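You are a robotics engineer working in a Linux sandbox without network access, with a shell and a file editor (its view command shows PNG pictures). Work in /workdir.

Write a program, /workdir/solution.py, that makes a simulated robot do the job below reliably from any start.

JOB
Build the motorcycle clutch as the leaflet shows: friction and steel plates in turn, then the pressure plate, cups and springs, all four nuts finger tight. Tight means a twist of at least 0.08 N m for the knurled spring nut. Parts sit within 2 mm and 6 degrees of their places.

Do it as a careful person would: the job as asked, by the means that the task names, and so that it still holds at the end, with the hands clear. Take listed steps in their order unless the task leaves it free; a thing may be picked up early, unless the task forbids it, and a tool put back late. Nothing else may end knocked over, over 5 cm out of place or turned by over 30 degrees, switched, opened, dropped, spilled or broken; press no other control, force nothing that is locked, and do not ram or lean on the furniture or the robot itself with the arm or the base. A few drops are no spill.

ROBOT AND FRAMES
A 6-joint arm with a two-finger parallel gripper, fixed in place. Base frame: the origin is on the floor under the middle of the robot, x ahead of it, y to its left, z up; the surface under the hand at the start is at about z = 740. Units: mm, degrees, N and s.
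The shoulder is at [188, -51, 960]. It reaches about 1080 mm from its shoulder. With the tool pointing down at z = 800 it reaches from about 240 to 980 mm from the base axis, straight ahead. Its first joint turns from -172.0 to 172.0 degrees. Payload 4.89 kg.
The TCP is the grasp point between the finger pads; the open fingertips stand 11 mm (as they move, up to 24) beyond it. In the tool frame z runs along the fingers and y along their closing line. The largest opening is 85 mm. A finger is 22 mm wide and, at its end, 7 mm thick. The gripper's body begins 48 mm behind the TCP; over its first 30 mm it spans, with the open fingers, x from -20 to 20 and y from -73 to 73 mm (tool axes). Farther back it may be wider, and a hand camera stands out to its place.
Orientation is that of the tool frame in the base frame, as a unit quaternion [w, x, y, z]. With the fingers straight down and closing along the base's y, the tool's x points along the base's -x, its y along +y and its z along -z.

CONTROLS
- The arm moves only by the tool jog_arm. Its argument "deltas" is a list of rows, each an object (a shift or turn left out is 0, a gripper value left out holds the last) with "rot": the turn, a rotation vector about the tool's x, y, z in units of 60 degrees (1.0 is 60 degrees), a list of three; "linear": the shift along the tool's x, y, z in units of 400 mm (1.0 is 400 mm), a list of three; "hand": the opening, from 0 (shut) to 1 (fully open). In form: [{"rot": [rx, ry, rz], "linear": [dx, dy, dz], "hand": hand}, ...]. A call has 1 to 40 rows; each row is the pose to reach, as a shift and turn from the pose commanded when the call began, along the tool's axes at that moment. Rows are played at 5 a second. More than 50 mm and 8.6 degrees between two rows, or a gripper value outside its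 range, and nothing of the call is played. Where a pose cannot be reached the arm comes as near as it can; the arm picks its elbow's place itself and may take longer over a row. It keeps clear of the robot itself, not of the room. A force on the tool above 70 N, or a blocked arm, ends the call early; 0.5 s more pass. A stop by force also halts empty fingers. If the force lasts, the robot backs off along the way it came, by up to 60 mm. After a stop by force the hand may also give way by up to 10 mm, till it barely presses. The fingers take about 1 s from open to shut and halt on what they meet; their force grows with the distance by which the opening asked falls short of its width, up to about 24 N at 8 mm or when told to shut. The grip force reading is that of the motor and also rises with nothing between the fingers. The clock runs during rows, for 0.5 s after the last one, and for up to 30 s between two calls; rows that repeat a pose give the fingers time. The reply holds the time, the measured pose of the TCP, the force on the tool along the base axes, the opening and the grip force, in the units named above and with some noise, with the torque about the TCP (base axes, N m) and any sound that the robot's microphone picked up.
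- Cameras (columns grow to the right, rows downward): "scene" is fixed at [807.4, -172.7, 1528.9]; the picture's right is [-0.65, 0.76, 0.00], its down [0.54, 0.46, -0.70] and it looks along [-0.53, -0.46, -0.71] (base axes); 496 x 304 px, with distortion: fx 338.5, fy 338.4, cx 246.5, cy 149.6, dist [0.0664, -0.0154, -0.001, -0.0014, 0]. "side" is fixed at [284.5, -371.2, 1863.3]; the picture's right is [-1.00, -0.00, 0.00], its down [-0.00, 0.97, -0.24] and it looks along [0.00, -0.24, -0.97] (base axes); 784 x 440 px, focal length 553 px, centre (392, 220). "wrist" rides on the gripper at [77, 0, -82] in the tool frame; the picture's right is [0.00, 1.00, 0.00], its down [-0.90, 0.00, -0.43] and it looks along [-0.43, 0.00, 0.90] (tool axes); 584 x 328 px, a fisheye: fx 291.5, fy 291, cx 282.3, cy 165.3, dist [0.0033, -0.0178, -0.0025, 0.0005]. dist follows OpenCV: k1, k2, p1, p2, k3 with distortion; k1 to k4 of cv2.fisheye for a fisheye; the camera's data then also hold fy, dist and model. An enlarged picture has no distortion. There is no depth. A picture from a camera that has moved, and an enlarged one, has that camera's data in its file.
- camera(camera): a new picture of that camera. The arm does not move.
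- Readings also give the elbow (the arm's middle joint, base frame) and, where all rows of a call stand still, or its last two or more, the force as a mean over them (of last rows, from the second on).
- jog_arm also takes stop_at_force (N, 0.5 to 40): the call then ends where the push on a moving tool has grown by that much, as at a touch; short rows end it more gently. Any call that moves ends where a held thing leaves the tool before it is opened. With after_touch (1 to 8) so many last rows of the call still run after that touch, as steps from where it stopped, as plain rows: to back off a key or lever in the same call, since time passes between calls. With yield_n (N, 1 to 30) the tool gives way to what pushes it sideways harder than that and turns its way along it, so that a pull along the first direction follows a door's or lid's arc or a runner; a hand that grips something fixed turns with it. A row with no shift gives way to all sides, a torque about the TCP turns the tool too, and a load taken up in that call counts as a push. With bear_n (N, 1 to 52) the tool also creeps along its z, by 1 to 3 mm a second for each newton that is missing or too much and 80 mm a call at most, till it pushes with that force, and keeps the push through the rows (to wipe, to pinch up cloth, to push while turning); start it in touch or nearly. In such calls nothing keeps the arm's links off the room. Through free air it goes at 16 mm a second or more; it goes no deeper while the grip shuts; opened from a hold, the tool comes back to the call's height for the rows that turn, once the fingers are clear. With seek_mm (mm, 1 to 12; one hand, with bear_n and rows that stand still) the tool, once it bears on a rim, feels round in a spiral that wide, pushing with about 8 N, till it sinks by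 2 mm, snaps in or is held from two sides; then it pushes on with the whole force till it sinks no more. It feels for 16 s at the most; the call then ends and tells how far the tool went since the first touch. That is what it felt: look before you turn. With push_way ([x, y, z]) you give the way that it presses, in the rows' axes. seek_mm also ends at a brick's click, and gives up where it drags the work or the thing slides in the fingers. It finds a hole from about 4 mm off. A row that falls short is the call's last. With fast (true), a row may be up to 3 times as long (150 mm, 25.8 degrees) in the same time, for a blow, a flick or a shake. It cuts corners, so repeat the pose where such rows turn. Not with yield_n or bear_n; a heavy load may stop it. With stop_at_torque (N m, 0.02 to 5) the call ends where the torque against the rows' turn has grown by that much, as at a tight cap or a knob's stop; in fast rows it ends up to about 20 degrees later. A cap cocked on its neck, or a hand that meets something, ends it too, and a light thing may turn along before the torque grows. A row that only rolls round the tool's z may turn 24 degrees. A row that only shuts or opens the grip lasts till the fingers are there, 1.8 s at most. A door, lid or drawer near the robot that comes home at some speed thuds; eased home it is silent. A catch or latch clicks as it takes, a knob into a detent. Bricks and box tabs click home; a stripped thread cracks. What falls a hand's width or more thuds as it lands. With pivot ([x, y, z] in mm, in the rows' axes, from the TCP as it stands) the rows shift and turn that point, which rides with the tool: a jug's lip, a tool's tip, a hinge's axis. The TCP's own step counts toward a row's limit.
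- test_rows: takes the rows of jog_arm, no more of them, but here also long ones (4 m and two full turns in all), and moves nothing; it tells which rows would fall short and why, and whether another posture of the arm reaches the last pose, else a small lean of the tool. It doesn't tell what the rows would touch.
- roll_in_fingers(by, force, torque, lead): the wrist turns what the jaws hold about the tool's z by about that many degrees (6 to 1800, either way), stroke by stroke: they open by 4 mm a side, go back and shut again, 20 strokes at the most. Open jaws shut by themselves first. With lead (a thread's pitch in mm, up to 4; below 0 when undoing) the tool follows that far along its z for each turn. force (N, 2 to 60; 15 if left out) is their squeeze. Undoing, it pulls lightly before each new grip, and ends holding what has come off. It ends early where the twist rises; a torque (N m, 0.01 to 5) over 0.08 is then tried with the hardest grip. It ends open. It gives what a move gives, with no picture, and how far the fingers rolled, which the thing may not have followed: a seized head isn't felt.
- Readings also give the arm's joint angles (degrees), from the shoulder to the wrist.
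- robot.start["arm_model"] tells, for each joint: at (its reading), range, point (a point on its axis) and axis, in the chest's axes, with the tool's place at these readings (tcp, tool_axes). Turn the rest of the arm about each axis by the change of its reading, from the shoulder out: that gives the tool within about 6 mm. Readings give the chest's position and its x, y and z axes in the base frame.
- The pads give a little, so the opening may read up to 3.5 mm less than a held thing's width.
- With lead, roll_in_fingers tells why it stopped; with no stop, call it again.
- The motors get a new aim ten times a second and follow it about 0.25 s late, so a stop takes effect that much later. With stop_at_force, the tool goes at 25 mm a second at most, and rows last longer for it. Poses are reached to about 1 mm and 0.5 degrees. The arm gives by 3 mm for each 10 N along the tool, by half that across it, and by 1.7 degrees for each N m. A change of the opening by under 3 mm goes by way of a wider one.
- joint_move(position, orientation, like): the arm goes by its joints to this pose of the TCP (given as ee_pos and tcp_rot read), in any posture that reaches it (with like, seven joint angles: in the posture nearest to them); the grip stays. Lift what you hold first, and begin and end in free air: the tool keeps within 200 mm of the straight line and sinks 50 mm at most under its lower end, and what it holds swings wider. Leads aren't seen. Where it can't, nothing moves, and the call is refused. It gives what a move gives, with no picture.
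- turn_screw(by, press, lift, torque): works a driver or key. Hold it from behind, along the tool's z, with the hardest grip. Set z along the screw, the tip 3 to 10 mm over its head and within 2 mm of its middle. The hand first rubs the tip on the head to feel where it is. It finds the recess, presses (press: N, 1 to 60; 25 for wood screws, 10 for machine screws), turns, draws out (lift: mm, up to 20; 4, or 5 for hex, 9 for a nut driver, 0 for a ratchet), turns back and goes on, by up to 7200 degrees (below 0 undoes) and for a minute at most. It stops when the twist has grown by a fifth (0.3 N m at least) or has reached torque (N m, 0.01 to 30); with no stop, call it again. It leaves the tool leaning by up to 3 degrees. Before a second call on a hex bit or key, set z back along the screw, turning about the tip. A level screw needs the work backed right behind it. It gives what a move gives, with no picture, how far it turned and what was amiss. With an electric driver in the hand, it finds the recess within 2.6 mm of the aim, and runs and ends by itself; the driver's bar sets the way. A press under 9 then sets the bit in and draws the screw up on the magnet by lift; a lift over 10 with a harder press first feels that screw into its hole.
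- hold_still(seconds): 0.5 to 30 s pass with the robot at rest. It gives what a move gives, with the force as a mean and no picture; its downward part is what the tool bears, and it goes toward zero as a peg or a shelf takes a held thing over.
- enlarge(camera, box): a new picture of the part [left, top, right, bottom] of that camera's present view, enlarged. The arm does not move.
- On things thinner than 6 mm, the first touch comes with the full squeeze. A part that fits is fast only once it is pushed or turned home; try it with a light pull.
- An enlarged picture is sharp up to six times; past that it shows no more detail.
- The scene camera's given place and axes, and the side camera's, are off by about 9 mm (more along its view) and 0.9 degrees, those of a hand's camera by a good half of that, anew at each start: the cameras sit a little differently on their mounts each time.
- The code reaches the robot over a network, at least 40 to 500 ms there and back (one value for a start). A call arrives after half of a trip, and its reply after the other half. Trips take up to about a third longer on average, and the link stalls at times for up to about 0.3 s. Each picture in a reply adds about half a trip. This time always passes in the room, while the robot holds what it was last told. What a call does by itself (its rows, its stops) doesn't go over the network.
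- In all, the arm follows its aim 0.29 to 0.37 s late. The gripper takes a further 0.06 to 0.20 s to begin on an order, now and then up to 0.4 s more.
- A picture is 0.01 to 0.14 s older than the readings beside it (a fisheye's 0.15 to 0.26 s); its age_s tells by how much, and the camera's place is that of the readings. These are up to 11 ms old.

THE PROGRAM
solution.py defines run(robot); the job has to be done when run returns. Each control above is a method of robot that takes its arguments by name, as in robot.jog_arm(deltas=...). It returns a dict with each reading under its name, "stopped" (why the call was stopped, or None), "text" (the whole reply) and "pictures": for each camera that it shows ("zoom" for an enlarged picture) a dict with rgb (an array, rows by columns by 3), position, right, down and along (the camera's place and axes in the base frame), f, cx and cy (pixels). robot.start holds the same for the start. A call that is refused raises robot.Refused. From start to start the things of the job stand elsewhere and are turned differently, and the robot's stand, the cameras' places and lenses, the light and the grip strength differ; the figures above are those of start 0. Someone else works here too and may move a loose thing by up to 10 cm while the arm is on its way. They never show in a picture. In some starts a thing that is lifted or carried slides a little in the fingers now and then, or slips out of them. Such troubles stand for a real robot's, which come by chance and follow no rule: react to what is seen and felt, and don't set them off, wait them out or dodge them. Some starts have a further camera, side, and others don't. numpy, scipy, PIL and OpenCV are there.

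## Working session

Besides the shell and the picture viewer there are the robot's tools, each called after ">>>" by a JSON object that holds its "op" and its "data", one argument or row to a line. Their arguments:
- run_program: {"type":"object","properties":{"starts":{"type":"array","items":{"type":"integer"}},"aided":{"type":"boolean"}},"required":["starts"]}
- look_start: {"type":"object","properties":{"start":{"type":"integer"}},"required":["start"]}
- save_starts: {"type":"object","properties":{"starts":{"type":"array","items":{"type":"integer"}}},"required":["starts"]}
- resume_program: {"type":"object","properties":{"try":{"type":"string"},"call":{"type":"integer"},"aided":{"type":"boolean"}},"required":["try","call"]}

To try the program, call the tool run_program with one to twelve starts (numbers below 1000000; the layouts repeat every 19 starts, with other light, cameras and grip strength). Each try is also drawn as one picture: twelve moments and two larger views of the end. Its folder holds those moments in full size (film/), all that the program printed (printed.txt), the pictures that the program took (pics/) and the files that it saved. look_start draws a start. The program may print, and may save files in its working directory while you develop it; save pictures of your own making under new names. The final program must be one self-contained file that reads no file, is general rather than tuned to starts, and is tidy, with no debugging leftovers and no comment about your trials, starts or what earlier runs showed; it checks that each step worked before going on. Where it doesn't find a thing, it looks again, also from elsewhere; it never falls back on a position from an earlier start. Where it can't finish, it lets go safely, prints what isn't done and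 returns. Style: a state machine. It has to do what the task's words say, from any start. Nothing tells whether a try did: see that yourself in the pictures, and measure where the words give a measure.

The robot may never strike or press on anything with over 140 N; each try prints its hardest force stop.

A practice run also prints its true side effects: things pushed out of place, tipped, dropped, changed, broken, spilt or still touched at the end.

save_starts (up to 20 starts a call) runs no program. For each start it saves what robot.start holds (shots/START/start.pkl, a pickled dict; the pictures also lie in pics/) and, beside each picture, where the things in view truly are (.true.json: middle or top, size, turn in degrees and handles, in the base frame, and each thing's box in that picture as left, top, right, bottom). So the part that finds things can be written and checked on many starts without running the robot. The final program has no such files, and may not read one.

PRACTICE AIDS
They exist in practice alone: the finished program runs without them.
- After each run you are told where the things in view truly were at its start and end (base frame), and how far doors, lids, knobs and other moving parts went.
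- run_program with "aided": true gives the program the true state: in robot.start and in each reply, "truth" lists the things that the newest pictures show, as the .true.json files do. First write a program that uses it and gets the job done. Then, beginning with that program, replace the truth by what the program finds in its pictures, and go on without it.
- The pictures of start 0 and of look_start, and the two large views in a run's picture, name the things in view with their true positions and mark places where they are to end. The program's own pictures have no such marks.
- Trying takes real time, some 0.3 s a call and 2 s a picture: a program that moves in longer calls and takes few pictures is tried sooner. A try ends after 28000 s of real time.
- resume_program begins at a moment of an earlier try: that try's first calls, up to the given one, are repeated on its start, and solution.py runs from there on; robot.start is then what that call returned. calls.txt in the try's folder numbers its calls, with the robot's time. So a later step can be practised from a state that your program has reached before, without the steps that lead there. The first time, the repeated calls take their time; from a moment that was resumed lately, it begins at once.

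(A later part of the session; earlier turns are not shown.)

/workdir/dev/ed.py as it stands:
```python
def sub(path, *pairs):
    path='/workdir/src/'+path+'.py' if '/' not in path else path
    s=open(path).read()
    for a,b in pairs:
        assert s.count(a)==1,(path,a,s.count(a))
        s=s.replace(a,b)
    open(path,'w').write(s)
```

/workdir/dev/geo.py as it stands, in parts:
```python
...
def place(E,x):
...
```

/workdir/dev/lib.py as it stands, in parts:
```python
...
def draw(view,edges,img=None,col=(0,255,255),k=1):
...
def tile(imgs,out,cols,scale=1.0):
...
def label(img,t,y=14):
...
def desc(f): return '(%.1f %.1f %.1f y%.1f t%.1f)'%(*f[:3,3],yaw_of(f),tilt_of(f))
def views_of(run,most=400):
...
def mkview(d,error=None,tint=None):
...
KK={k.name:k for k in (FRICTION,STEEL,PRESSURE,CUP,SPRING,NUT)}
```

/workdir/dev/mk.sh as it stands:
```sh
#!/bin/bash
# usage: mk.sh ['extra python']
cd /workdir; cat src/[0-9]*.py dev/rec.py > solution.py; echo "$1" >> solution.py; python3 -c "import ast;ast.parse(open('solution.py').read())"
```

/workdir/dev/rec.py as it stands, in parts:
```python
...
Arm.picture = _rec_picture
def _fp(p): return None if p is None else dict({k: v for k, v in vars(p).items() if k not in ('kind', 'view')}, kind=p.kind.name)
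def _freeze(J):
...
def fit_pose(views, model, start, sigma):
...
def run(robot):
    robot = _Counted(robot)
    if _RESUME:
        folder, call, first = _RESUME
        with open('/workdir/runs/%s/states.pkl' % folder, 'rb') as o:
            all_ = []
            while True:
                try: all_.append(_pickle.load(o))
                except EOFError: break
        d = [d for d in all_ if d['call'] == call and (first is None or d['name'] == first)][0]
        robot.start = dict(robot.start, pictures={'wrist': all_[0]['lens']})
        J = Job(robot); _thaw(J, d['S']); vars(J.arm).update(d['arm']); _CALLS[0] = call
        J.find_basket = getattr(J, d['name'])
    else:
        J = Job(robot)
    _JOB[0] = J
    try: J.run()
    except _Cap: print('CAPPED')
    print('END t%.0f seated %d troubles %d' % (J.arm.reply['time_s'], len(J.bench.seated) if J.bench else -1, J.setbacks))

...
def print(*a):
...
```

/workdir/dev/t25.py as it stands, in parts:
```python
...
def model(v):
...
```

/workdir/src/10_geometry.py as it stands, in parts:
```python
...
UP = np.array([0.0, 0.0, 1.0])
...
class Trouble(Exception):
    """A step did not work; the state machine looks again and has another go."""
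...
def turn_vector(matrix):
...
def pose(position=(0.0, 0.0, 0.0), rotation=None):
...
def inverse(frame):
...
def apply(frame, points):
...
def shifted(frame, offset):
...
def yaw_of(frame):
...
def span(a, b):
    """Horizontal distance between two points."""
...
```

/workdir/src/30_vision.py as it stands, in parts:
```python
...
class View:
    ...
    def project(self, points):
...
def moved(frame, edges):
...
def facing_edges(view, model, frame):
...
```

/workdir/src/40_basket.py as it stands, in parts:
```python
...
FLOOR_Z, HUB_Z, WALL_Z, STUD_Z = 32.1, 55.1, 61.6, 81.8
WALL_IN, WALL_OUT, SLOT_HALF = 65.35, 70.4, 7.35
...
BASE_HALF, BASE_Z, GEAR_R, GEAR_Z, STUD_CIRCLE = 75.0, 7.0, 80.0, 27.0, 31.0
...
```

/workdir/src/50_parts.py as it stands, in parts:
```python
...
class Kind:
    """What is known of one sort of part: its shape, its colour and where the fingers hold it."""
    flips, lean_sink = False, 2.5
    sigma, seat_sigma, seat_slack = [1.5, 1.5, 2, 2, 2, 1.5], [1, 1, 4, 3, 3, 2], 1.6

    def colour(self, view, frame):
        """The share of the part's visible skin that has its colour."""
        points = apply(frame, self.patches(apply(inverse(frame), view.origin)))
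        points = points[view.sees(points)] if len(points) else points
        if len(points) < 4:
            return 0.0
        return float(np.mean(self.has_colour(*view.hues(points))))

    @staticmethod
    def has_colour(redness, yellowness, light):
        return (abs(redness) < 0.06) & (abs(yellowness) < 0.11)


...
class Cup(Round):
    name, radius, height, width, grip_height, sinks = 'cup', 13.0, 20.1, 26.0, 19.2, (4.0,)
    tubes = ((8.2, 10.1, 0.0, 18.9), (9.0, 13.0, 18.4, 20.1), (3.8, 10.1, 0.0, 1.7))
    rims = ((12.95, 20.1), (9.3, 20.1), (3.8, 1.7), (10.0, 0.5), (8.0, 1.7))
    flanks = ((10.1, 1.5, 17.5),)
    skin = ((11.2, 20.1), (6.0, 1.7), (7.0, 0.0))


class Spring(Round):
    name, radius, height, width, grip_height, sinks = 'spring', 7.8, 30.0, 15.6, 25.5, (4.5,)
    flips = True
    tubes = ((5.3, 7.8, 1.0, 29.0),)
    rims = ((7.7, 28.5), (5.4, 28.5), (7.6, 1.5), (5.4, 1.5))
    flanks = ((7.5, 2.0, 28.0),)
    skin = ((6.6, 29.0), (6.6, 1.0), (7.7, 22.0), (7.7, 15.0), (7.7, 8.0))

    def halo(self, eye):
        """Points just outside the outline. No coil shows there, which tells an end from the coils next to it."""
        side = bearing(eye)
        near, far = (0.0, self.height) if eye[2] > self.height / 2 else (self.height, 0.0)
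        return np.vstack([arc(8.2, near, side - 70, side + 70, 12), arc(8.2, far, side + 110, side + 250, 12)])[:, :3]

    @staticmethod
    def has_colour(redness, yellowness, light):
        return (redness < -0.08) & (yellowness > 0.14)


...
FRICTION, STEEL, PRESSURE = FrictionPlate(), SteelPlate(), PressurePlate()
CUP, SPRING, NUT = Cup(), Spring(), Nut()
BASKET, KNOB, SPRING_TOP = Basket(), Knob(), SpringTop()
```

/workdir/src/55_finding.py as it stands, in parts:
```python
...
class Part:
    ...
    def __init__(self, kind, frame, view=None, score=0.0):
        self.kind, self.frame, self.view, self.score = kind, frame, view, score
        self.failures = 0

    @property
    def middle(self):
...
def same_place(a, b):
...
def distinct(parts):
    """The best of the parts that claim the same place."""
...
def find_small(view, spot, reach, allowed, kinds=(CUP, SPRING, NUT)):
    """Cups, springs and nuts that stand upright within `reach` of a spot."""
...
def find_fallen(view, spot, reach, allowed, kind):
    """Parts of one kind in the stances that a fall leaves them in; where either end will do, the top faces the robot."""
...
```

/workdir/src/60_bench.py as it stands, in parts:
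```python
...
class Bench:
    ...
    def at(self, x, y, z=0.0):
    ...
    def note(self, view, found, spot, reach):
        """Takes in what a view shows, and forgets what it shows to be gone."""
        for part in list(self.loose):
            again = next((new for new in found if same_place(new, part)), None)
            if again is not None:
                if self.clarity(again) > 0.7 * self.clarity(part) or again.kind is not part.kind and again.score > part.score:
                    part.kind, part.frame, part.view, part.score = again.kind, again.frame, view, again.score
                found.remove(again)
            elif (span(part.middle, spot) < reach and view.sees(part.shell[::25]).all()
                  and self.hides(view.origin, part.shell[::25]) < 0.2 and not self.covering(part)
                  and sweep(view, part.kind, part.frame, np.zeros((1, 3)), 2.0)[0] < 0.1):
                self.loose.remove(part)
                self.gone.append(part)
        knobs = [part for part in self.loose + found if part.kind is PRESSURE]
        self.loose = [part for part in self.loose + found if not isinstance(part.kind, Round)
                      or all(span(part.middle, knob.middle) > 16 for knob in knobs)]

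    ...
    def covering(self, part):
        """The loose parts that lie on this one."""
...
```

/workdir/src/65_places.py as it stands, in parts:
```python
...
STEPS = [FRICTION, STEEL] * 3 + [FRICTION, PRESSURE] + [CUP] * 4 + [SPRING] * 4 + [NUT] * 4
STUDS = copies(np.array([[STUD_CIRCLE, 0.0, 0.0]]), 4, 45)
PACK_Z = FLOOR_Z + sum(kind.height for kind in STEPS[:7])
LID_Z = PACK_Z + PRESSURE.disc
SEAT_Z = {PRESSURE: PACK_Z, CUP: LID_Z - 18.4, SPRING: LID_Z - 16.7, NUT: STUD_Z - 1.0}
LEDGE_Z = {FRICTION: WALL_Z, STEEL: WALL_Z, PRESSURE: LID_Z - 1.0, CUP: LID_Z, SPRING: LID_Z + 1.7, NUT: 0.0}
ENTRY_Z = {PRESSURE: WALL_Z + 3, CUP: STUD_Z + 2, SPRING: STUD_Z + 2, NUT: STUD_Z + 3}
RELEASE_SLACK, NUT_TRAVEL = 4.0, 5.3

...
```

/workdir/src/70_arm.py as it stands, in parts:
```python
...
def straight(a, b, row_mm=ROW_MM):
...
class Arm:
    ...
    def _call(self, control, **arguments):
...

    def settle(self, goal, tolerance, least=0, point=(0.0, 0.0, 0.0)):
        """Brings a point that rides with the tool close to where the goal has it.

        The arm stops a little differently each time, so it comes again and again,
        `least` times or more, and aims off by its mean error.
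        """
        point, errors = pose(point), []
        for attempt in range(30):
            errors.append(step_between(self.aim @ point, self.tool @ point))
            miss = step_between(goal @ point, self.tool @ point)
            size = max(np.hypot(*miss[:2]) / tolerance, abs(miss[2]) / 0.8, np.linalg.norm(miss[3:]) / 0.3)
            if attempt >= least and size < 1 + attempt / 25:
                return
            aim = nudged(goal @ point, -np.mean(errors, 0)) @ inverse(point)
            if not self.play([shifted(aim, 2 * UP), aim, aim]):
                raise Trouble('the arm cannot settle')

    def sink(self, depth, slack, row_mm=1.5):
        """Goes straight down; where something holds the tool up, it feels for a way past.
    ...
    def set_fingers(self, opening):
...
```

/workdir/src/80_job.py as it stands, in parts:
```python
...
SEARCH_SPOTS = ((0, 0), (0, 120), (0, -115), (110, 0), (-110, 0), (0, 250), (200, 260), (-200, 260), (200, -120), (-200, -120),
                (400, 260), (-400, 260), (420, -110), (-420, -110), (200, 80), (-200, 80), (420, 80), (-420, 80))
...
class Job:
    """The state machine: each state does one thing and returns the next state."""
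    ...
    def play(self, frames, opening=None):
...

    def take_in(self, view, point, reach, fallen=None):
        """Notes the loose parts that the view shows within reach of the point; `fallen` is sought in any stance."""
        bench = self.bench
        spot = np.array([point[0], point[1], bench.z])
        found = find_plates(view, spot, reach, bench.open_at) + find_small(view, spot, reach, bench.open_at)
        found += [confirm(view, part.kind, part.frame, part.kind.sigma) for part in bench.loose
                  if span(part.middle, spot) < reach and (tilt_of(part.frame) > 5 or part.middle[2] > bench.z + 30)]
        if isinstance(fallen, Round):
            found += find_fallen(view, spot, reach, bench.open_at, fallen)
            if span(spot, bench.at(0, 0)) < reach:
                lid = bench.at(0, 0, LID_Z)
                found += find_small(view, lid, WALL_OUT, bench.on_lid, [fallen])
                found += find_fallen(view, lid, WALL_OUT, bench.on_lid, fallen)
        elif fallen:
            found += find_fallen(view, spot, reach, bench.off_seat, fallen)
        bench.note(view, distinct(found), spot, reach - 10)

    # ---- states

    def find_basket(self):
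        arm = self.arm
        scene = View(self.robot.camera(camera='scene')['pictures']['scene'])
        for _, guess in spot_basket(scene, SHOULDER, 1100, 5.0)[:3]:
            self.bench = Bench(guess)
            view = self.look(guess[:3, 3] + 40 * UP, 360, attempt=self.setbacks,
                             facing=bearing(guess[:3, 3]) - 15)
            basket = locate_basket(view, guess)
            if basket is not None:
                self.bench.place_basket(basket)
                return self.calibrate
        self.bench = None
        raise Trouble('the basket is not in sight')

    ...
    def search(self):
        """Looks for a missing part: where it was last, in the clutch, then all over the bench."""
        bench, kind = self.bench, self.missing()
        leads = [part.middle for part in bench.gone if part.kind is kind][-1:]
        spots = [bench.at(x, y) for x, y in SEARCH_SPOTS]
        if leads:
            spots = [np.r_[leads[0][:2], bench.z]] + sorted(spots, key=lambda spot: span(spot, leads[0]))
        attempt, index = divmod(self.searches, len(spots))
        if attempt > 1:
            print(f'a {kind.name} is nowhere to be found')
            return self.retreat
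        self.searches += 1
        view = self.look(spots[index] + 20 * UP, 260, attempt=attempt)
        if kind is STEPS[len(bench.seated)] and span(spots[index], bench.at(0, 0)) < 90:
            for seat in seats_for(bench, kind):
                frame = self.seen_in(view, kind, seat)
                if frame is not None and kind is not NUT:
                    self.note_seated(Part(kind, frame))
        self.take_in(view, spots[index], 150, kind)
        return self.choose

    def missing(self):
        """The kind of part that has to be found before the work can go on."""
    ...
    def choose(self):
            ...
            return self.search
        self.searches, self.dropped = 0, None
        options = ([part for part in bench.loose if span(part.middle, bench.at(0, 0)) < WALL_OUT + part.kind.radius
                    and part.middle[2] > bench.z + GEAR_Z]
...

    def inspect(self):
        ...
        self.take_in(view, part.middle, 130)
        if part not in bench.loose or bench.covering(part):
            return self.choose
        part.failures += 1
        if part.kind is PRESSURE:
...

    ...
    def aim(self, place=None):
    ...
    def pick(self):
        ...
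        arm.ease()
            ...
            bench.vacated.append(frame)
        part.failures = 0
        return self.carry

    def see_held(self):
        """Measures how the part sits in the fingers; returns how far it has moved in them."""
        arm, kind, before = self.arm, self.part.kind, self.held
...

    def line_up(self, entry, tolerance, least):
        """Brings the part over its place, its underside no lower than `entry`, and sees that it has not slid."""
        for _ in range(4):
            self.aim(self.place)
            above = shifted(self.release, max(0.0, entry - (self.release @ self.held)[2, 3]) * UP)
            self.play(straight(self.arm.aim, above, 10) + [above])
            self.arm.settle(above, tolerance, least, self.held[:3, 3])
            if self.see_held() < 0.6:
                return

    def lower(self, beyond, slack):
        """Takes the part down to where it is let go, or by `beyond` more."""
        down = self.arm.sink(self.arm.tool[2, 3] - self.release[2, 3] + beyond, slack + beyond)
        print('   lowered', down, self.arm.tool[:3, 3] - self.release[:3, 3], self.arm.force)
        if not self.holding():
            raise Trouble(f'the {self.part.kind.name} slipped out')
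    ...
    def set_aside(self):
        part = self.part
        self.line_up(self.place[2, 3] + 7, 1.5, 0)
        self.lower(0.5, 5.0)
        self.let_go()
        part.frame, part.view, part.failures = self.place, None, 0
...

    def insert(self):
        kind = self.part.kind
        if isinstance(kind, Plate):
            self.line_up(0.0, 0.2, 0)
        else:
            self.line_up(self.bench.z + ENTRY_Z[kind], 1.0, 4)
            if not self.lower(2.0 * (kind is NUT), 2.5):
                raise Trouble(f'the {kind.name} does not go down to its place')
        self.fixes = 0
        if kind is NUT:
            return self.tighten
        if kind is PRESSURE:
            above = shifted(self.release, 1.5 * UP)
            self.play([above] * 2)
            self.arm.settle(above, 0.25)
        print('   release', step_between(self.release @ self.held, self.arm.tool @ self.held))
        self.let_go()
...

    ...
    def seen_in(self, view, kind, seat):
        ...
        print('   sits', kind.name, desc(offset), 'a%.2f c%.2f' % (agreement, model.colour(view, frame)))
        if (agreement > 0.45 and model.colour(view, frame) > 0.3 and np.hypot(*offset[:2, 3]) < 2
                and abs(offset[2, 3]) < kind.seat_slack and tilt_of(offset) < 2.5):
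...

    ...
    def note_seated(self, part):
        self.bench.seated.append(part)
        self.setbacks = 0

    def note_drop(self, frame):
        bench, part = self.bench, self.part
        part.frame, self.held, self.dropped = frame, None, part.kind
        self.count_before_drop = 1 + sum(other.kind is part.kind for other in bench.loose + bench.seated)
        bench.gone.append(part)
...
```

View /workdir/runs/018_start9/film.png

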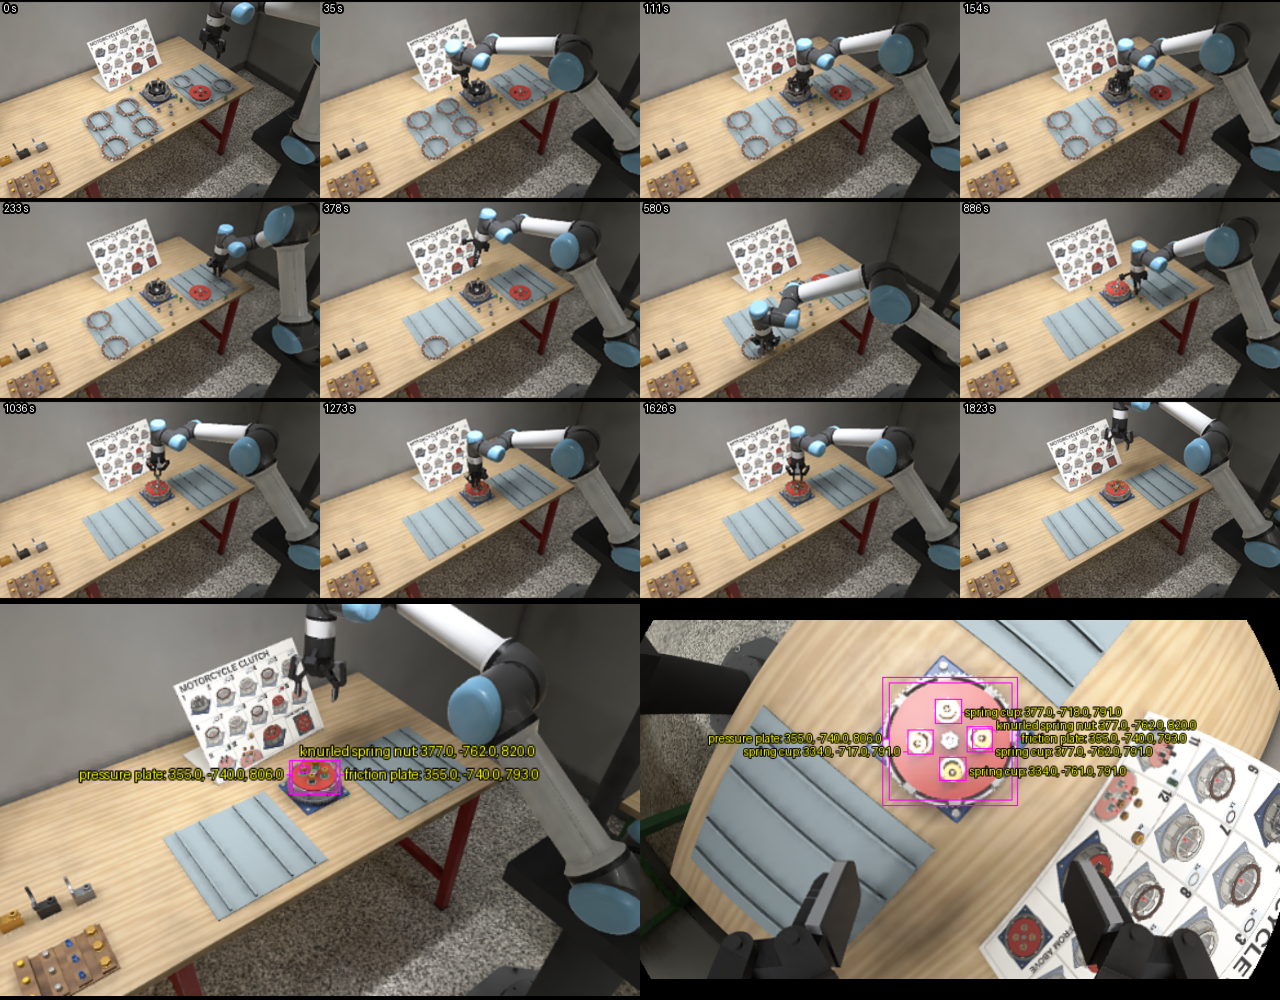

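```bash
cd /workdir/dev; cat > t26.py <<'E'
from lib import *
for run in sys.argv[1:]:
    D=views_of(run); print('==',run)
    for d in D:
        S=d['state']
        if d['tag']!='check' or len(S['seated'])<7 or len(S['seated'])>16: continue
        v=mkview(d); F=S['bench']['frame']; n=len(S['seated'])
        b,ab=fit_pose([v],BASKET,F,[1,1,1,.3,.3,.5])
        f,a=fit_pose([v],PRESSURE,F@pose(PACK_Z*UP),[1,1,.3,.3,.3,2]); o=inverse(F)@f
        line_='%2d lid %5.1f %5.1f y%4.1f |'%(n,o[0,3],o[1,3],yaw_of(o))
        for st in STUDS:
            c,a=fit_pose([v],CUP,F@pose(st+SEAT_Z[CUP]*UP),[1,1,.3,.5,.5,.1]); o=(inverse(F)@c)[:3,3]-st
            line_+=' %5.1f %5.1f a%.1f |'%(o[0],o[1],a) if a>0.45 and CUP.colour(v,c)>0.4 else '                  |'
        print(line_)
    T=D[-1]['truth']
E
python3 t26.py 018_start12 018_start9 & python3 t26.py 018_start10 018_start11 > /tmp/a.txt; wait; cat /tmp/a.txt; grep -A1 -E "lowered" /workdir/runs/018_start12/log.txt | grep -v '^--' | grep -E "lowered|release" | tail -24 | paste - -
```

```text
== 018_start12
 7 lid  -0.3   0.3 y 0.3 |                  |                  |                  |                  |
 8 lid  -0.4  -0.2 y 0.4 |                  |  -0.4  -1.0 a0.8 |                  |                  |
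 9 lid  -0.3   0.5 y 0.6 |                  |  -0.5  -0.3 a0.8 |                  |   0.1   0.5 a0.8 |
10 lid   0.4   1.3 y-4.0 |                  |   0.1   0.6 a0.8 |   0.3   1.5 a0.8 |   0.8   1.3 a0.9 |
11 lid  -0.8  -0.1 y-3.9 |  -0.7   0.3 a0.8 |  -1.0  -0.7 a0.8 |  -0.8   0.1 a0.8 |  -0.2  -0.3 a0.8 |
12 lid  -0.8  -0.3 y 4.1 |  -1.1  -0.8 a0.8 |  -1.0  -0.9 a0.8 |  -0.8  -0.1 a0.8 |  -0.3  -0.5 a0.8 |
13 lid  -1.0  -0.5 y-4.0 |  -1.2  -1.0 a0.8 |  -1.1  -1.1 a0.8 |  -0.9  -0.2 a0.8 |  -0.5  -0.6 a0.8 |
14 lid  -0.2   0.4 y-3.1 |  -0.7   0.2 a0.8 |  -0.7  -0.3 a0.8 |  -0.1   0.4 a0.8 |   0.8   1.0 a0.8 |
15 lid  -0.1   0.9 y-3.5 |  -0.6   0.6 a0.8 |  -0.5   0.3 a0.8 |   0.1   1.4 a0.8 |   0.8   1.1 a0.8 |
16 lid  -0.2   1.2 y-4.0 |  -0.6   0.8 a0.6 |  -0.5   0.5 a0.8 |   0.1   1.6 a0.9 |   0.7   1.3 a0.8 |
16 lid   0.0   1.2 y 4.6 |  -0.5   0.8 a0.6 |  -0.4   0.5 a0.9 |   0.2   1.6 a0.8 |   0.7   1.2 a0.7 |
== 018_start9
 7 lid  -0.4  -0.2 y 0.1 |                  |                  |                  |                  |
 8 lid   0.7  -0.2 y-0.2 |   0.2  -0.3 a0.8 |                  |                  |                  |
 9 lid   0.4  -0.2 y-0.5 |  -0.0  -0.3 a0.7 |                  |   0.4  -0.6 a0.8 |                  |
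10 lid   0.7   0.5 y-4.4 |   0.2   0.3 a0.8 |   1.0   1.0 a0.8 |   0.5   0.2 a0.8 |                  |
11 lid   0.4  -0.2 y 3.3 |   0.2  -0.5 a0.8 |   0.9   0.5 a0.8 |   0.1  -0.3 a0.8 |  -0.7  -0.8 a0.8 |
12 lid   0.3   0.3 y 3.2 |  -0.0  -0.0 a0.8 |   1.1   1.3 a0.8 |  -0.1   0.2 a0.8 |  -0.9  -0.3 a0.8 |
13 lid   0.3   0.0 y 3.9 |   0.1  -0.4 a0.8 |   1.1   1.1 a0.8 |   0.0  -0.2 a0.8 |  -0.1   0.2 a0.8 |
14 lid   0.2   0.2 y 4.0 |  -0.0  -0.0 a0.8 |   1.0   1.2 a0.9 |  -0.0   0.0 a0.8 |  -0.0   0.4 a0.8 |
15 lid   0.4   0.0 y 3.8 |   0.2  -0.3 a0.8 |   1.2   1.0 a0.9 |   0.7   0.6 a0.8 |   0.1   0.1 a0.8 |
16 lid   0.2  -0.5 y 3.8 |  -0.1  -0.7 a0.8 |                  |   0.4   0.2 a0.7 |  -0.1  -0.2 a0.7 |
== 018_start10
 7 lid   0.3   0.5 y-0.3 |                  |                  |                  |                  |
 8 lid   0.1   0.1 y-0.2 |                  |  -0.0  -0.4 a0.8 |                  |                  |
 9 lid   0.1   0.3 y-0.2 |                  |   0.1  -0.3 a0.8 |                  |  -0.5   0.2 a0.7 |
10 lid   0.3   0.1 y-3.6 |   0.4   0.5 a0.8 |   0.2  -0.4 a0.8 |                  |  -0.3   0.1 a0.7 |
11 lid   0.4   0.1 y-3.7 |   0.4   0.5 a0.7 |   0.2  -0.5 a0.8 |   0.3  -0.5 a0.7 |  -0.3   0.0 a0.8 |
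12 lid   0.4   0.4 y-3.6 |  -0.2   0.6 a0.7 |   0.1  -0.2 a0.8 |   0.3  -0.1 a0.8 |  -0.2   0.4 a0.7 |
13 lid   0.0   0.4 y-3.8 |  -0.4   0.5 a0.7 |  -0.1  -0.3 a0.8 |   0.3  -0.0 a0.7 |  -0.5   0.4 a0.7 |
14 lid   0.3   0.3 y-3.8 |  -0.1   0.4 a0.6 |   0.0  -0.2 a0.8 |   0.5  -0.2 a0.7 |  -0.3   0.2 a0.7 |
15 lid   0.3   0.1 y-3.4 |  -0.3   0.3 a0.6 |  -0.1  -0.5 a0.8 |   0.3  -0.4 a0.8 |  -0.4   0.1 a0.7 |
16 lid   0.3   0.3 y-4.5 |                  |   0.1  -0.3 a0.7 |   0.5  -0.3 a0.6 |  -0.3   0.1 a0.7 |
== 018_start11
 7 lid  -0.1   0.1 y 0.0 |                  |                  |                  |                  |
 8 lid  -0.5   0.3 y-0.0 |                  |  -0.7  -0.0 a0.8 |                  |                  |
 9 lid  -0.4   0.6 y-0.0 |                  |  -0.6   0.2 a0.8 |                  |  -0.3   0.2 a0.8 |
10 lid  -0.3   0.6 y-3.4 |  -0.4   0.7 a0.8 |  -0.5   0.3 a0.8 |                  |  -0.2   0.3 a0.7 |
11 lid  -0.1   0.2 y-3.4 |  -0.3   0.3 a0.7 |  -0.4  -0.2 a0.7 |   0.4  -0.2 a0.8 |   0.1   0.0 a0.8 |
12 lid  -0.3   0.3 y-3.5 |  -0.5   0.4 a0.8 |  -0.6  -0.1 a0.8 |   0.2  -0.2 a0.8 |  -0.1   0.0 a0.8 |
13 lid  -0.4   0.1 y 4.0 |  -0.6   0.1 a0.8 |  -0.7  -0.3 a0.7 |  -0.3   0.7 a0.8 |  -0.1  -0.2 a0.7 |
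14 lid  -0.1   0.7 y-4.0 |  -0.4   0.8 a0.8 |  -0.9   0.6 a0.8 |  -0.1   1.3 a0.8 |   0.2   0.4 a0.8 |
14 lid   0.0   0.3 y-3.5 |  -0.2   0.4 a0.8 |  -0.7   0.3 a0.8 |   0.1   0.9 a0.7 |   0.3   0.0 a0.7 |
15 lid  -0.2   0.4 y-4.0 |  -0.4   0.4 a0.8 |  -0.9   0.2 a0.8 |  -0.1   1.0 a0.8 |  -0.4   0.4 a0.8 |
16 lid  -0.2   0.3 y-4.0 |  -0.4   0.2 a0.5 |  -0.9   0.2 a0.8 |  -0.1   1.0 a0.8 |  -0.3   0.3 a0.8 |
16 lid  -0.4   0.3 y-3.8 |                  |  -1.0   0.4 a0.8 |  -0.2   1.1 a0.7 |  -0.5   0.5 a0.7 |
   lowered True [-0.35 -1.39 -0.21] [ 0.2 -0.3  2.2]	   lowered True [ 0.77 -0.15  0.54] [-0.4 -0.3 -0.6]
   lowered True [-0.09  0.35  0.35] [ 0.  -0.6 -1.2]	   release [-0.47  0.03  2.55 -0.2   0.14 -0.08]
   lowered True [-0.43 -0.86  0.79] [-0.2 -0.5 -0.7]	   release [-0.5  -0.97  0.79 -0.15  0.11  0.03]
   lowered True [-0.69  0.26  1.04] [-0.4  0.2 -0.7]	   release [-0.79  0.16  1.04 -0.14  0.15  0.03]
   lowered True [0.51 1.83 0.32] [-0.6  0.3 -0.8]	   release [ 0.79  2.15  0.32  0.46 -0.39 -0.2 ]
   lowered True [-0.91  0.49  1.14] [ 0.7 -0.3  0. ]	   release [-1.18  0.24  1.14 -0.35  0.39  0.08]
   lowered True [-0.62 -1.03  0.54] [-0.5  0.2 -0.1]	   release [-0.63 -0.91  0.54  0.16  0.02 -0.16]
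   lowered True [-0.57 -0.86  0.49] [0.6 0.8 2.1]	   release [-0.67 -0.89  0.49 -0.04  0.13  0.03]
   lowered True [0.72 1.04 0.11] [-0.5  0.6  3.8]	   release [ 0.49  1.26  0.12  0.28  0.3  -0.08]
   lowered True [-0.32  0.96  0.37] [ 0.2 -0.9  2.9]	   release [-0.25  0.58  0.37 -0.48 -0.08  0.02]
   lowered True [-0.07 -0.11 -0.33] [-0.2 -0.5 -0.5]	   lowered True [-0.14  0.39  0.38] [ 0.  -0.6  0.1]
   lowered True [0.1  0.35 0.04] [0.4 1.3 1.2]	   lowered True [ 0.05 -0.07  0.66] [-0.9 -0.2  0.3]
```

```bash
cd /workdir/dev; python3 - <<'E'
from lib import *
D=views_of('018_start11'); ims=[]
for d in D:
    S=d['state']
    if d['tag']=='check' and len(S['seated']) in (13,14,16):
        v=mkview(d); k=KK[S['part']['kind']]; m=SPRING_TOP if k is SPRING else k
        seat=shifted(S['job']['place'],-NUT_TRAVEL*(k is NUT)*UP); f,a=fit_pose([v],m,seat,k.seat_sigma)
        im=draw(v,moved(f,facing_edges(v,m,f)),k=2); c=(v.project(apply(f,[0,0,k.height]))*2).astype(int); im=cv2.copyMakeBorder(im,200,200,200,200,0)[c[1]:c[1]+400,c[0]:c[0]+400].copy()
        ims.append(label(im,'%d %s a%.2f'%(d['n'],desc(inverse(seat)@f),a)))
tile(ims,'../v/a.png',3)
E
cat e4.py | head -50
```

```text
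def run(robot):
    arm = Arm(robot)
    B = Basket()
    score, guess = spot_basket(View(robot.start['pictures']['scene']), [60, 0], 1100, 5.0)[0]
    def facing(f):
        return pose(f[:3, 3], rot_z(bearing(f[:3, 3]) + 90 + wrap(yaw_of(f) - bearing(f[:3, 3]) - 90, 90)))
    bench = [facing(guess)]
    corners = box_corners(hand_boxes(85, 0))
    def room(frames):
        pts = np.einsum('nij,kj->nki', (inverse(bench[0]) @ frames)[:, :3], np.c_[corners, np.ones(len(corners))])
        x, y, z = pts[..., 0], pts[..., 1], pts[..., 2]
        ceiling = np.clip(100 - 0.5 * (np.hypot(x, y) - 120), 55, 100)
        leaflet = np.max([(y + 115) * 0.87 + z * 0.5, abs(x) - 420, z - 280], 0) - 10
        return np.minimum(z - ceiling, leaflet).min(1)
    def look(point, distance, rotations, extra=0, radius=1e4):
        frames = arm.viewpoints(point, distance, rotations)
        cost = travel_cost(arm_coordinates(frames), arm_coordinates(arm.aim)) + extra
        ok = (reach_margin(frames) > 3) & (room(frames) > 0)
        for k in np.argsort(cost):
            if not ok[k]: continue
            route = plan_route(arm.aim, frames[k], room)
            if route is None: print('no route'); continue
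            if not arm.play(route + [frames[k]] * 2, 85): print('STOP', arm.reply['text']); return None
            return arm.picture(point, radius)
        print('no view', point)
    neutral = bearing(guess[:3, 3]) - 15
    _TAG[0] = 'first'
    v = look(guess[:3, 3] + [0, 0, 40], 360, [tool_down(neutral + y, l) for y in (0, -30, 30) for l in (0, 10)])
    score, guess = spot_basket(v, guess[:3, 3], 200, 3.0)[0]
    f, s = fit_pose(v, B, guess, [6, 6, 8, 0.8, 0.8, 3]); print('first', round(score, 3), desc(guess), desc(f), round(s, 2))
    bench[0] = facing(f)
    views, fits = [v], [f]
    _TAG[0] = 'cal'
    for yaw, lean, roll, dist in [(-80, 5, 15, 250), (-30, -22, 0, 230), (0, 25, -22, 230), (40, 10, 22, 230), (90, 0, -10, 250)]:
        v = look(f[:3, 3] + [0, 0, 45], dist, [tool_down(neutral + yaw * k, lean * m) @ turn([roll * m, 0, 0]) for k in (1, 0.7) for m in (1, 0.6, 0.2)], np.array([0, 10, 20, 5, 15, 25]) * 3, 100)
        if v is None: continue
        g, s = fit_pose(v, B, f, [6, 6, 6, 0.8, 0.8, 1.5]); print('cal', desc(g), round(s, 2), arm_coordinates(arm.tool)[0].round(0), arm.reply['time_s'])
        if s > 0.6: views.append(v); fits.append(g)
    e, b, r = solve_mount(views, fits, B); print('mount', e[:3, 3], turn_vector(e[:3, :3]), desc(b), r)
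    arm.mount_error = e; bench[0] = facing(b)
    _pickle.dump((e, bench[0]), open('cal.pkl', 'wb'))
    _TAG[0] = 'survey'
    rots = [(y, l, r) for y in (-90, -120, -60) for l in (-10, 2, 14, 26) for r in (-30, -15, 0, 15, 30)]
    for x, y in [(0, -30), (320, -10), (320, 190), (0, 190), (-300, 190), (-300, -10)]:
        R = [tool_down(yaw_of(bench[0]) + a, l) @ turn([r, 0, 0]) for a, l, r in rots]
        extra = np.array([abs(a + 90) / 3 + ((l - 14) ** 2 + r * r) / 40 for a, l, r in rots])
        v = look(apply(bench[0], [x, y, 0]), 400, R, extra)
        print('survey', x, y, arm_coordinates(arm.tool)[0].round(0), arm.reply['time_s'])
```

View /workdir/v/a.png

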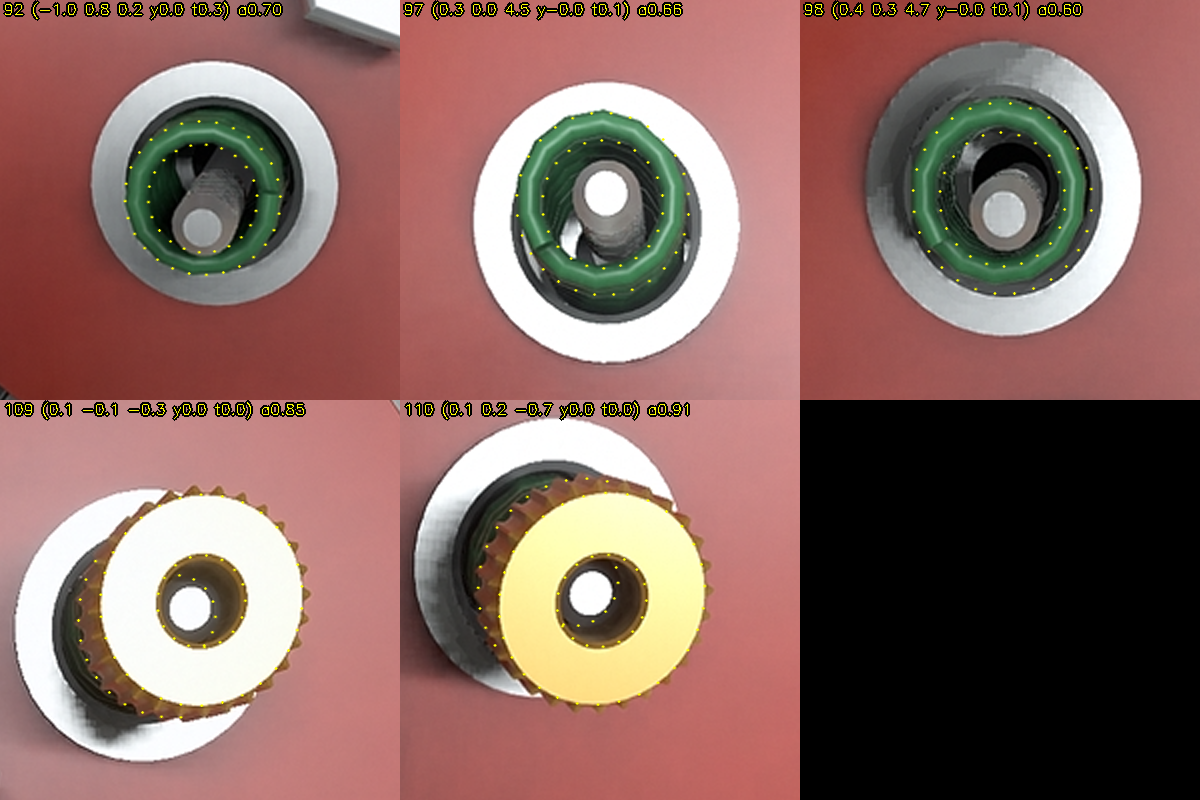

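```bash
cd /workdir/dev; python3 - <<'E'
from ed import sub
sub('50_parts',
("    skin = ((11.2, 20.1), (6.0, 1.7), (7.0, 0.0))","    skin = ((11.2, 20.1), (6.0, 1.7), (7.0, 0.0), (10.1, 6.0), (10.1, 13.0))"),
("    flips = True\n    tubes = ((5.3","    flips, seat_slack = True, 7.0\n    tubes = ((5.3"),
)
sub('65_places',
("ENTRY_Z = {PRESSURE: WALL_Z + 3, CUP: STUD_Z + 2, SPRING: STUD_Z + 2, NUT: STUD_Z + 3}",
 "ENTRY_Z = {PRESSURE: WALL_Z + 3, CUP: STUD_Z + 2, SPRING: STUD_Z + 2, NUT: STUD_Z + 3}\nHOVER_Z = {PRESSURE: PACK_Z + 1.5, CUP: LID_Z + 1.0, SPRING: LID_Z + 2.0}"))
sub('70_arm',
("def settle(self, goal, tolerance, least=0, point=(0.0, 0.0, 0.0)):","def settle(self, goal, tolerance, least=0, point=(0.0, 0.0, 0.0), degrees=0.6):"),
("np.linalg.norm(miss[3:]) / 0.3)","np.linalg.norm(miss[3:]) / degrees)"),
)
sub('80_job',
("""    def line_up(self, entry, tolerance, least):
        \"\"\"Brings the part over its place, its underside no lower than `entry`, and sees that it has not slid.\"\"\"
        for _ in range(4):
            self.aim(self.place)
            above = shifted(self.release, max(0.0, entry - (self.release @ self.held)[2, 3]) * UP)
            self.play(straight(self.arm.aim, above, 10) + [above])
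            self.arm.settle(above, tolerance, least, self.held[:3, 3])
            if self.see_held() < 0.6:
                return

    def lower(self, beyond, slack):
        \"\"\"Takes the part down to where it is let go, or by `beyond` more.\"\"\"
        down = self.arm.sink(self.arm.tool[2, 3] - self.release[2, 3] + beyond, slack + beyond)
        print('   lowered', down, self.arm.tool[:3, 3] - self.release[:3, 3], self.arm.force)
""","""    def over_place(self, height):
        \"\"\"The tool's pose that has the part over its place, its underside at least so high above the bench.\"\"\"
        return shifted(self.release, max(0.0, self.bench.z + height - (self.release @ self.held)[2, 3]) * UP)

    def line_up(self, height, tolerance, least=0):
        \"\"\"Brings the part over its place, and sees that it has not slid in the fingers meanwhile.\"\"\"
        for _ in range(4):
            self.aim(self.place)
            above = self.over_place(height)
            self.play(straight(self.arm.aim, above, 10) + [above])
            self.arm.settle(above, tolerance, least, self.held[:3, 3], 0.6 if isinstance(self.part.kind, Round) else 0.3)
            if self.see_held() < 0.6:
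                return

    def lower(self, height, beyond, slack):
        \"\"\"Takes the part down to that height, or by `beyond` more.\"\"\"
        down = self.arm.sink(self.arm.tool[2, 3] - self.over_place(height)[2, 3] + beyond, slack + beyond)
        print('   lowered', down, self.arm.tool[:3, 3] - self.over_place(height)[:3, 3], self.arm.force)
"""),
("""        self.line_up(self.place[2, 3] + 7, 1.5, 0)
        self.lower(0.5, 5.0)
""","""        self.line_up(self.place[2, 3] - self.bench.z + 7, 1.5)
        self.lower(0.0, 0.5, 5.0)
"""),
("""        if isinstance(kind, Plate):
            self.line_up(0.0, 0.2, 0)
        else:
            self.line_up(self.bench.z + ENTRY_Z[kind], 1.0, 4)
            if not self.lower(2.0 * (kind is NUT), 2.5):
                raise Trouble(f'the {kind.name} does not go down to its place')
        self.fixes = 0
        if kind is NUT:
            return self.tighten
        if kind is PRESSURE:
            above = shifted(self.release, 1.5 * UP)
            self.play([above] * 2)
            self.arm.settle(above, 0.25)
""","""        self.fixes, hover = 0, HOVER_Z.get(kind, 0.0)
        if kind in ENTRY_Z:
            self.line_up(ENTRY_Z[kind], 1.0, 3)
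            if not self.lower(hover, 2.0 * (kind is NUT), 2.5):
                raise Trouble(f'the {kind.name} does not go down to its place')
        if kind is NUT:
            return self.tighten
        self.line_up(hover, 0.3 if isinstance(kind, Round) else 0.2)
"""),
("""        if (agreement > 0.45 and model.colour(view, frame) > 0.3 and np.hypot""","""        coloured = model.colour(view, frame) > 0.3 or kind is NUT and agreement > 0.7
        if (agreement > 0.45 and coloured and np.hypot"""),
("""        if isinstance(fallen, Round):
            found += find_fallen(view, spot, reach, bench.open_at, fallen)
            if span(spot, bench.at(0, 0)) < reach:
                lid = bench.at(0, 0, LID_Z)
                found += find_small(view, lid, WALL_OUT, bench.on_lid, [fallen])
                found += find_fallen(view, lid, WALL_OUT, bench.on_lid, fallen)
        elif fallen:
            found += find_fallen(view, spot, reach, bench.off_seat, fallen)
        bench.note(view, distinct(found), spot, reach - 10)
""","""        bench.note(view, distinct(found), spot, reach - 10)

    def seek_fallen(self, view, spot, reach, kind):
        \"\"\"Notes the likeliest part of that kind that the view shows in any other stance, or on the clutch.\"\"\"
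        bench = self.bench
        if isinstance(kind, Round):
            found = find_fallen(view, spot, reach, bench.open_at, kind)
            if span(spot, bench.at(0, 0)) < reach + 40:
                lid = bench.at(0, 0, LID_Z)
                found += find_small(view, lid, WALL_OUT, bench.on_lid, [kind])
                found += find_fallen(view, lid, WALL_OUT, bench.on_lid, kind)
        else:
            found = find_fallen(view, spot, reach, bench.off_seat, kind)
        found = [part for part in distinct(found) if bench.has_room_for(part)]
        print('   fallen', [(desc(inverse(bench.frame) @ part.frame), round(part.score, 2)) for part in found[:4]])
        bench.loose += found[:1]
"""),
("""    def take_in(self, view, point, reach, fallen=None):
        \"\"\"Notes the loose parts that the view shows within reach of the point; `fallen` is sought in any stance.\"\"\"""",
"""    def take_in(self, view, point, reach):
        \"\"\"Notes the loose parts that the view shows within reach of the point.\"\"\""""),
("""        self.take_in(view, spots[index], 150, kind)
""","""        self.take_in(view, spots[index], 150)
        if self.missing() is kind:
            self.seek_fallen(view, spots[index], 150, kind)
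"""),
("""        if part not in bench.loose or bench.covering(part):
            return self.choose
""","""        if part in bench.loose and part.last_seen is not view:
            bench.forget(part)
        if part not in bench.loose or bench.covering(part):
            return self.choose
"""),
("        self.searches, self.dropped = 0, None\n",""),
("""        self.bench.seated.append(part)
        self.setbacks = 0
""","""        self.bench.seated.append(part)
        self.setbacks = self.searches = 0
"""),
("""        part.frame, self.held, self.dropped = frame, None, part.kind
""","""        part.frame, self.held, self.dropped, self.searches = frame, None, part.kind, 0
"""),
("""        part.failures = 0
        return self.carry""","""        part.failures = 0
        if kind is self.dropped and self.missing() is None:
            pass
        self.dropped = None
        return self.carry"""),
("""        if kind is self.dropped and self.missing() is None:
            pass
""",""),
)
sub('55_finding',("        self.failures = 0\n","        self.failures, self.last_seen = 0, view\n"))
sub('60_bench',
("""                found.remove(again)
""","""                part.last_seen = view
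                found.remove(again)
"""),
("""                self.loose.remove(part)
                self.gone.append(part)
        knobs""","""                self.forget(part)
        knobs"""),
("""    @staticmethod
    def clarity(part):""","""    def forget(self, part):
        self.loose.remove(part)
        self.gone.append(part)

    def has_room_for(self, part):
        \"\"\"Whether the part can be where it seems: not inside the basket, nor where another one is.\"\"\"
        x, y, z = apply(inverse(self.frame) @ part.frame, part.kind.shell).T
        r, full = np.hypot(x, y), isinstance(part.kind, Round)
        inside = (r < GEAR_R - 3) & (z < GEAR_Z - 3) | (r < WALL_OUT - 3) & (z < (LID_Z if full else FLOOR_Z) - 4)
        others = self.loose + [other for other in self.seated if isinstance(other.kind, Round)]
        return inside.mean() < 0.03 and not any(same_place(part, other) and abs(part.middle[2] - other.middle[2]) < 12
                                                for other in others)

    @staticmethod
    def clarity(part):"""),
)
sub('/workdir/dev/rec.py',
("print('END t%.0f seated %d troubles %d' % (J.arm.reply['time_s'], len(J.bench.seated) if J.bench else -1, J.setbacks))",
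 "print('END t%.0f seated %d cpu %.0f wall %.0f' % (J.arm.reply['time_s'], len(J.bench.seated) if J.bench else -1, _time.process_time(), _time.time() - _T0))"),
("if k not in ('kind', 'view')}","if k not in ('kind', 'view', 'last_seen')}"),
)
E
cat > inj2.py <<'E'
# forced drops: the fingers open at a random row of the carry
_CAP = 2200; _WALL = 5400
_rng = np.random.default_rng()
_P = {Plate: 0.2, PressurePlate: 0.4, Round: 0.5}
_dropped_at = {}
_play = Job.play
def _drop_play(self, frames, opening=None):
    n = len(self.bench.seated) if self.bench else -1
    frames = list(frames)
    if _TAG[0] == 'carry' and self.held is not None and n not in _dropped_at and len(frames) > 3 and span(frames[0][:3, 3], frames[-1][:3, 3]) > 15:
        p = [v for k, v in _P.items() if isinstance(self.part.kind, k)][0]
        _dropped_at[n] = _rng.random() < p
        if _dropped_at[n]:
            k = int(_rng.integers(0, len(frames) - 1)); A = self.arm; back = inverse(A.aim); rows = []
            for i, f in enumerate(frames[:min(k + 3, 40)]):
                s = back @ f
                rows.append({'linear': (s[:3, 3] / 400).tolist(), 'rot': (turn_vector(s[:3, :3]) / 60).tolist(), 'hand': 0 if i < k else (self.grip.width + 4) / 85})
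            A._call(A.robot.jog_arm, deltas=rows); A.aim = A.tool
            A.set_fingers(self.grip.width + 4); A.set_fingers(0)
            print('DROP #%d %s at %s' % (n, self.part.kind.name, desc(inverse(self.bench.frame) @ frames[min(k + 1, len(frames) - 1)] @ self.held)))
            raise Trouble('slipped (forced)')
    return _play(self, frames, opening)
Job.play = _drop_play
E
./mk.sh "$(cat inj2.py)"; grep -n "def missing" -A10 ../src/80_job.py
```

```text
188:    def missing(self):
189-        """The kind of part that has to be found before the work can go on."""
190-        bench = self.bench
191-        known = [part.kind for part in bench.loose + bench.seated]
192-        if self.dropped and known.count(self.dropped) < self.count_before_drop:
193-            return self.dropped
194-        kind = STEPS[len(bench.seated)]
195-        return None if any(part.kind is kind for part in bench.loose) else kind
196-
197-    def choose(self):
198-        """Picks the part for the next step, or one that is in its way."""
```

```bash
cd /workdir/dev; python3 - <<'E'
from ed import sub
sub('80_job',
("        self.dropped = None\n        return self.carry","        return self.carry"),
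("self.release = self.dropped = None","self.release = self.dropped = self.lead = None"),
("""        leads = [part.middle for part in bench.gone if part.kind is kind][-1:]
        spots = [bench.at(x, y) for x, y in SEARCH_SPOTS]
        if leads:
            spots = [np.r_[leads[0][:2], bench.z]] + sorted(spots, key=lambda spot: span(spot, leads[0]))
""","""        lead = next((part.middle for part in reversed(bench.gone) if part.kind is kind), None)
        spots = [bench.at(x, y) for x, y in SEARCH_SPOTS]
        if lead is not None:
            spots = [np.r_[lead[:2], bench.z]] + sorted(spots, key=lambda spot: span(spot, lead))
        if not np.array_equal(lead, self.lead):
            self.lead, self.searches = lead, 0
"""),
("        part.frame, self.held, self.dropped, self.searches = frame, None, part.kind, 0\n","        part.frame, self.held, self.dropped = frame, None, part.kind\n"),
("""        self.count_before_drop = 1 + sum(other.kind is part.kind for other in bench.loose + bench.seated)
""","""        known = 1 + sum(other.kind is part.kind for other in bench.loose + bench.seated)
        self.count_before_drop = min(known, STEPS.count(part.kind))
"""),
("""        bench.loose += found[:1]
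""","""        for part in found[:1]:
            part.doubtful = True
            bench.loose.append(part)
"""),
("""            bench.forget(part)
        if part not in""","""            bench.forget(part)
            self.setbacks += 1
        if part not in"""),
("""        self.part = min(options, key=lambda part: span(part.middle, bench.at(0, 60)) + 150 * part.failures
                        + 150 * len(bench.covering(part)))""","""        self.part = min(options, key=lambda part: span(part.middle, bench.at(0, 60))
                        + 150 * (part.failures + len(bench.covering(part)) - 4 * part.doubtful))"""),
("        part.failures += 1\n        if part.kind is PRESSURE:","        part.failures, part.doubtful = part.failures + 1, False\n        if part.kind is PRESSURE:"),
)
sub('55_finding',("        self.failures, self.last_seen = 0, view\n","        self.failures, self.last_seen, self.doubtful = 0, view, False\n"))
sub('60_bench',("""        self.loose.remove(part)
        self.gone.append(part)
""","""        self.loose.remove(part)
        if not part.doubtful:
            self.gone.append(part)
"""))
E
./mk.sh "$(cat inj2.py)"
```

```text
(no output)
```

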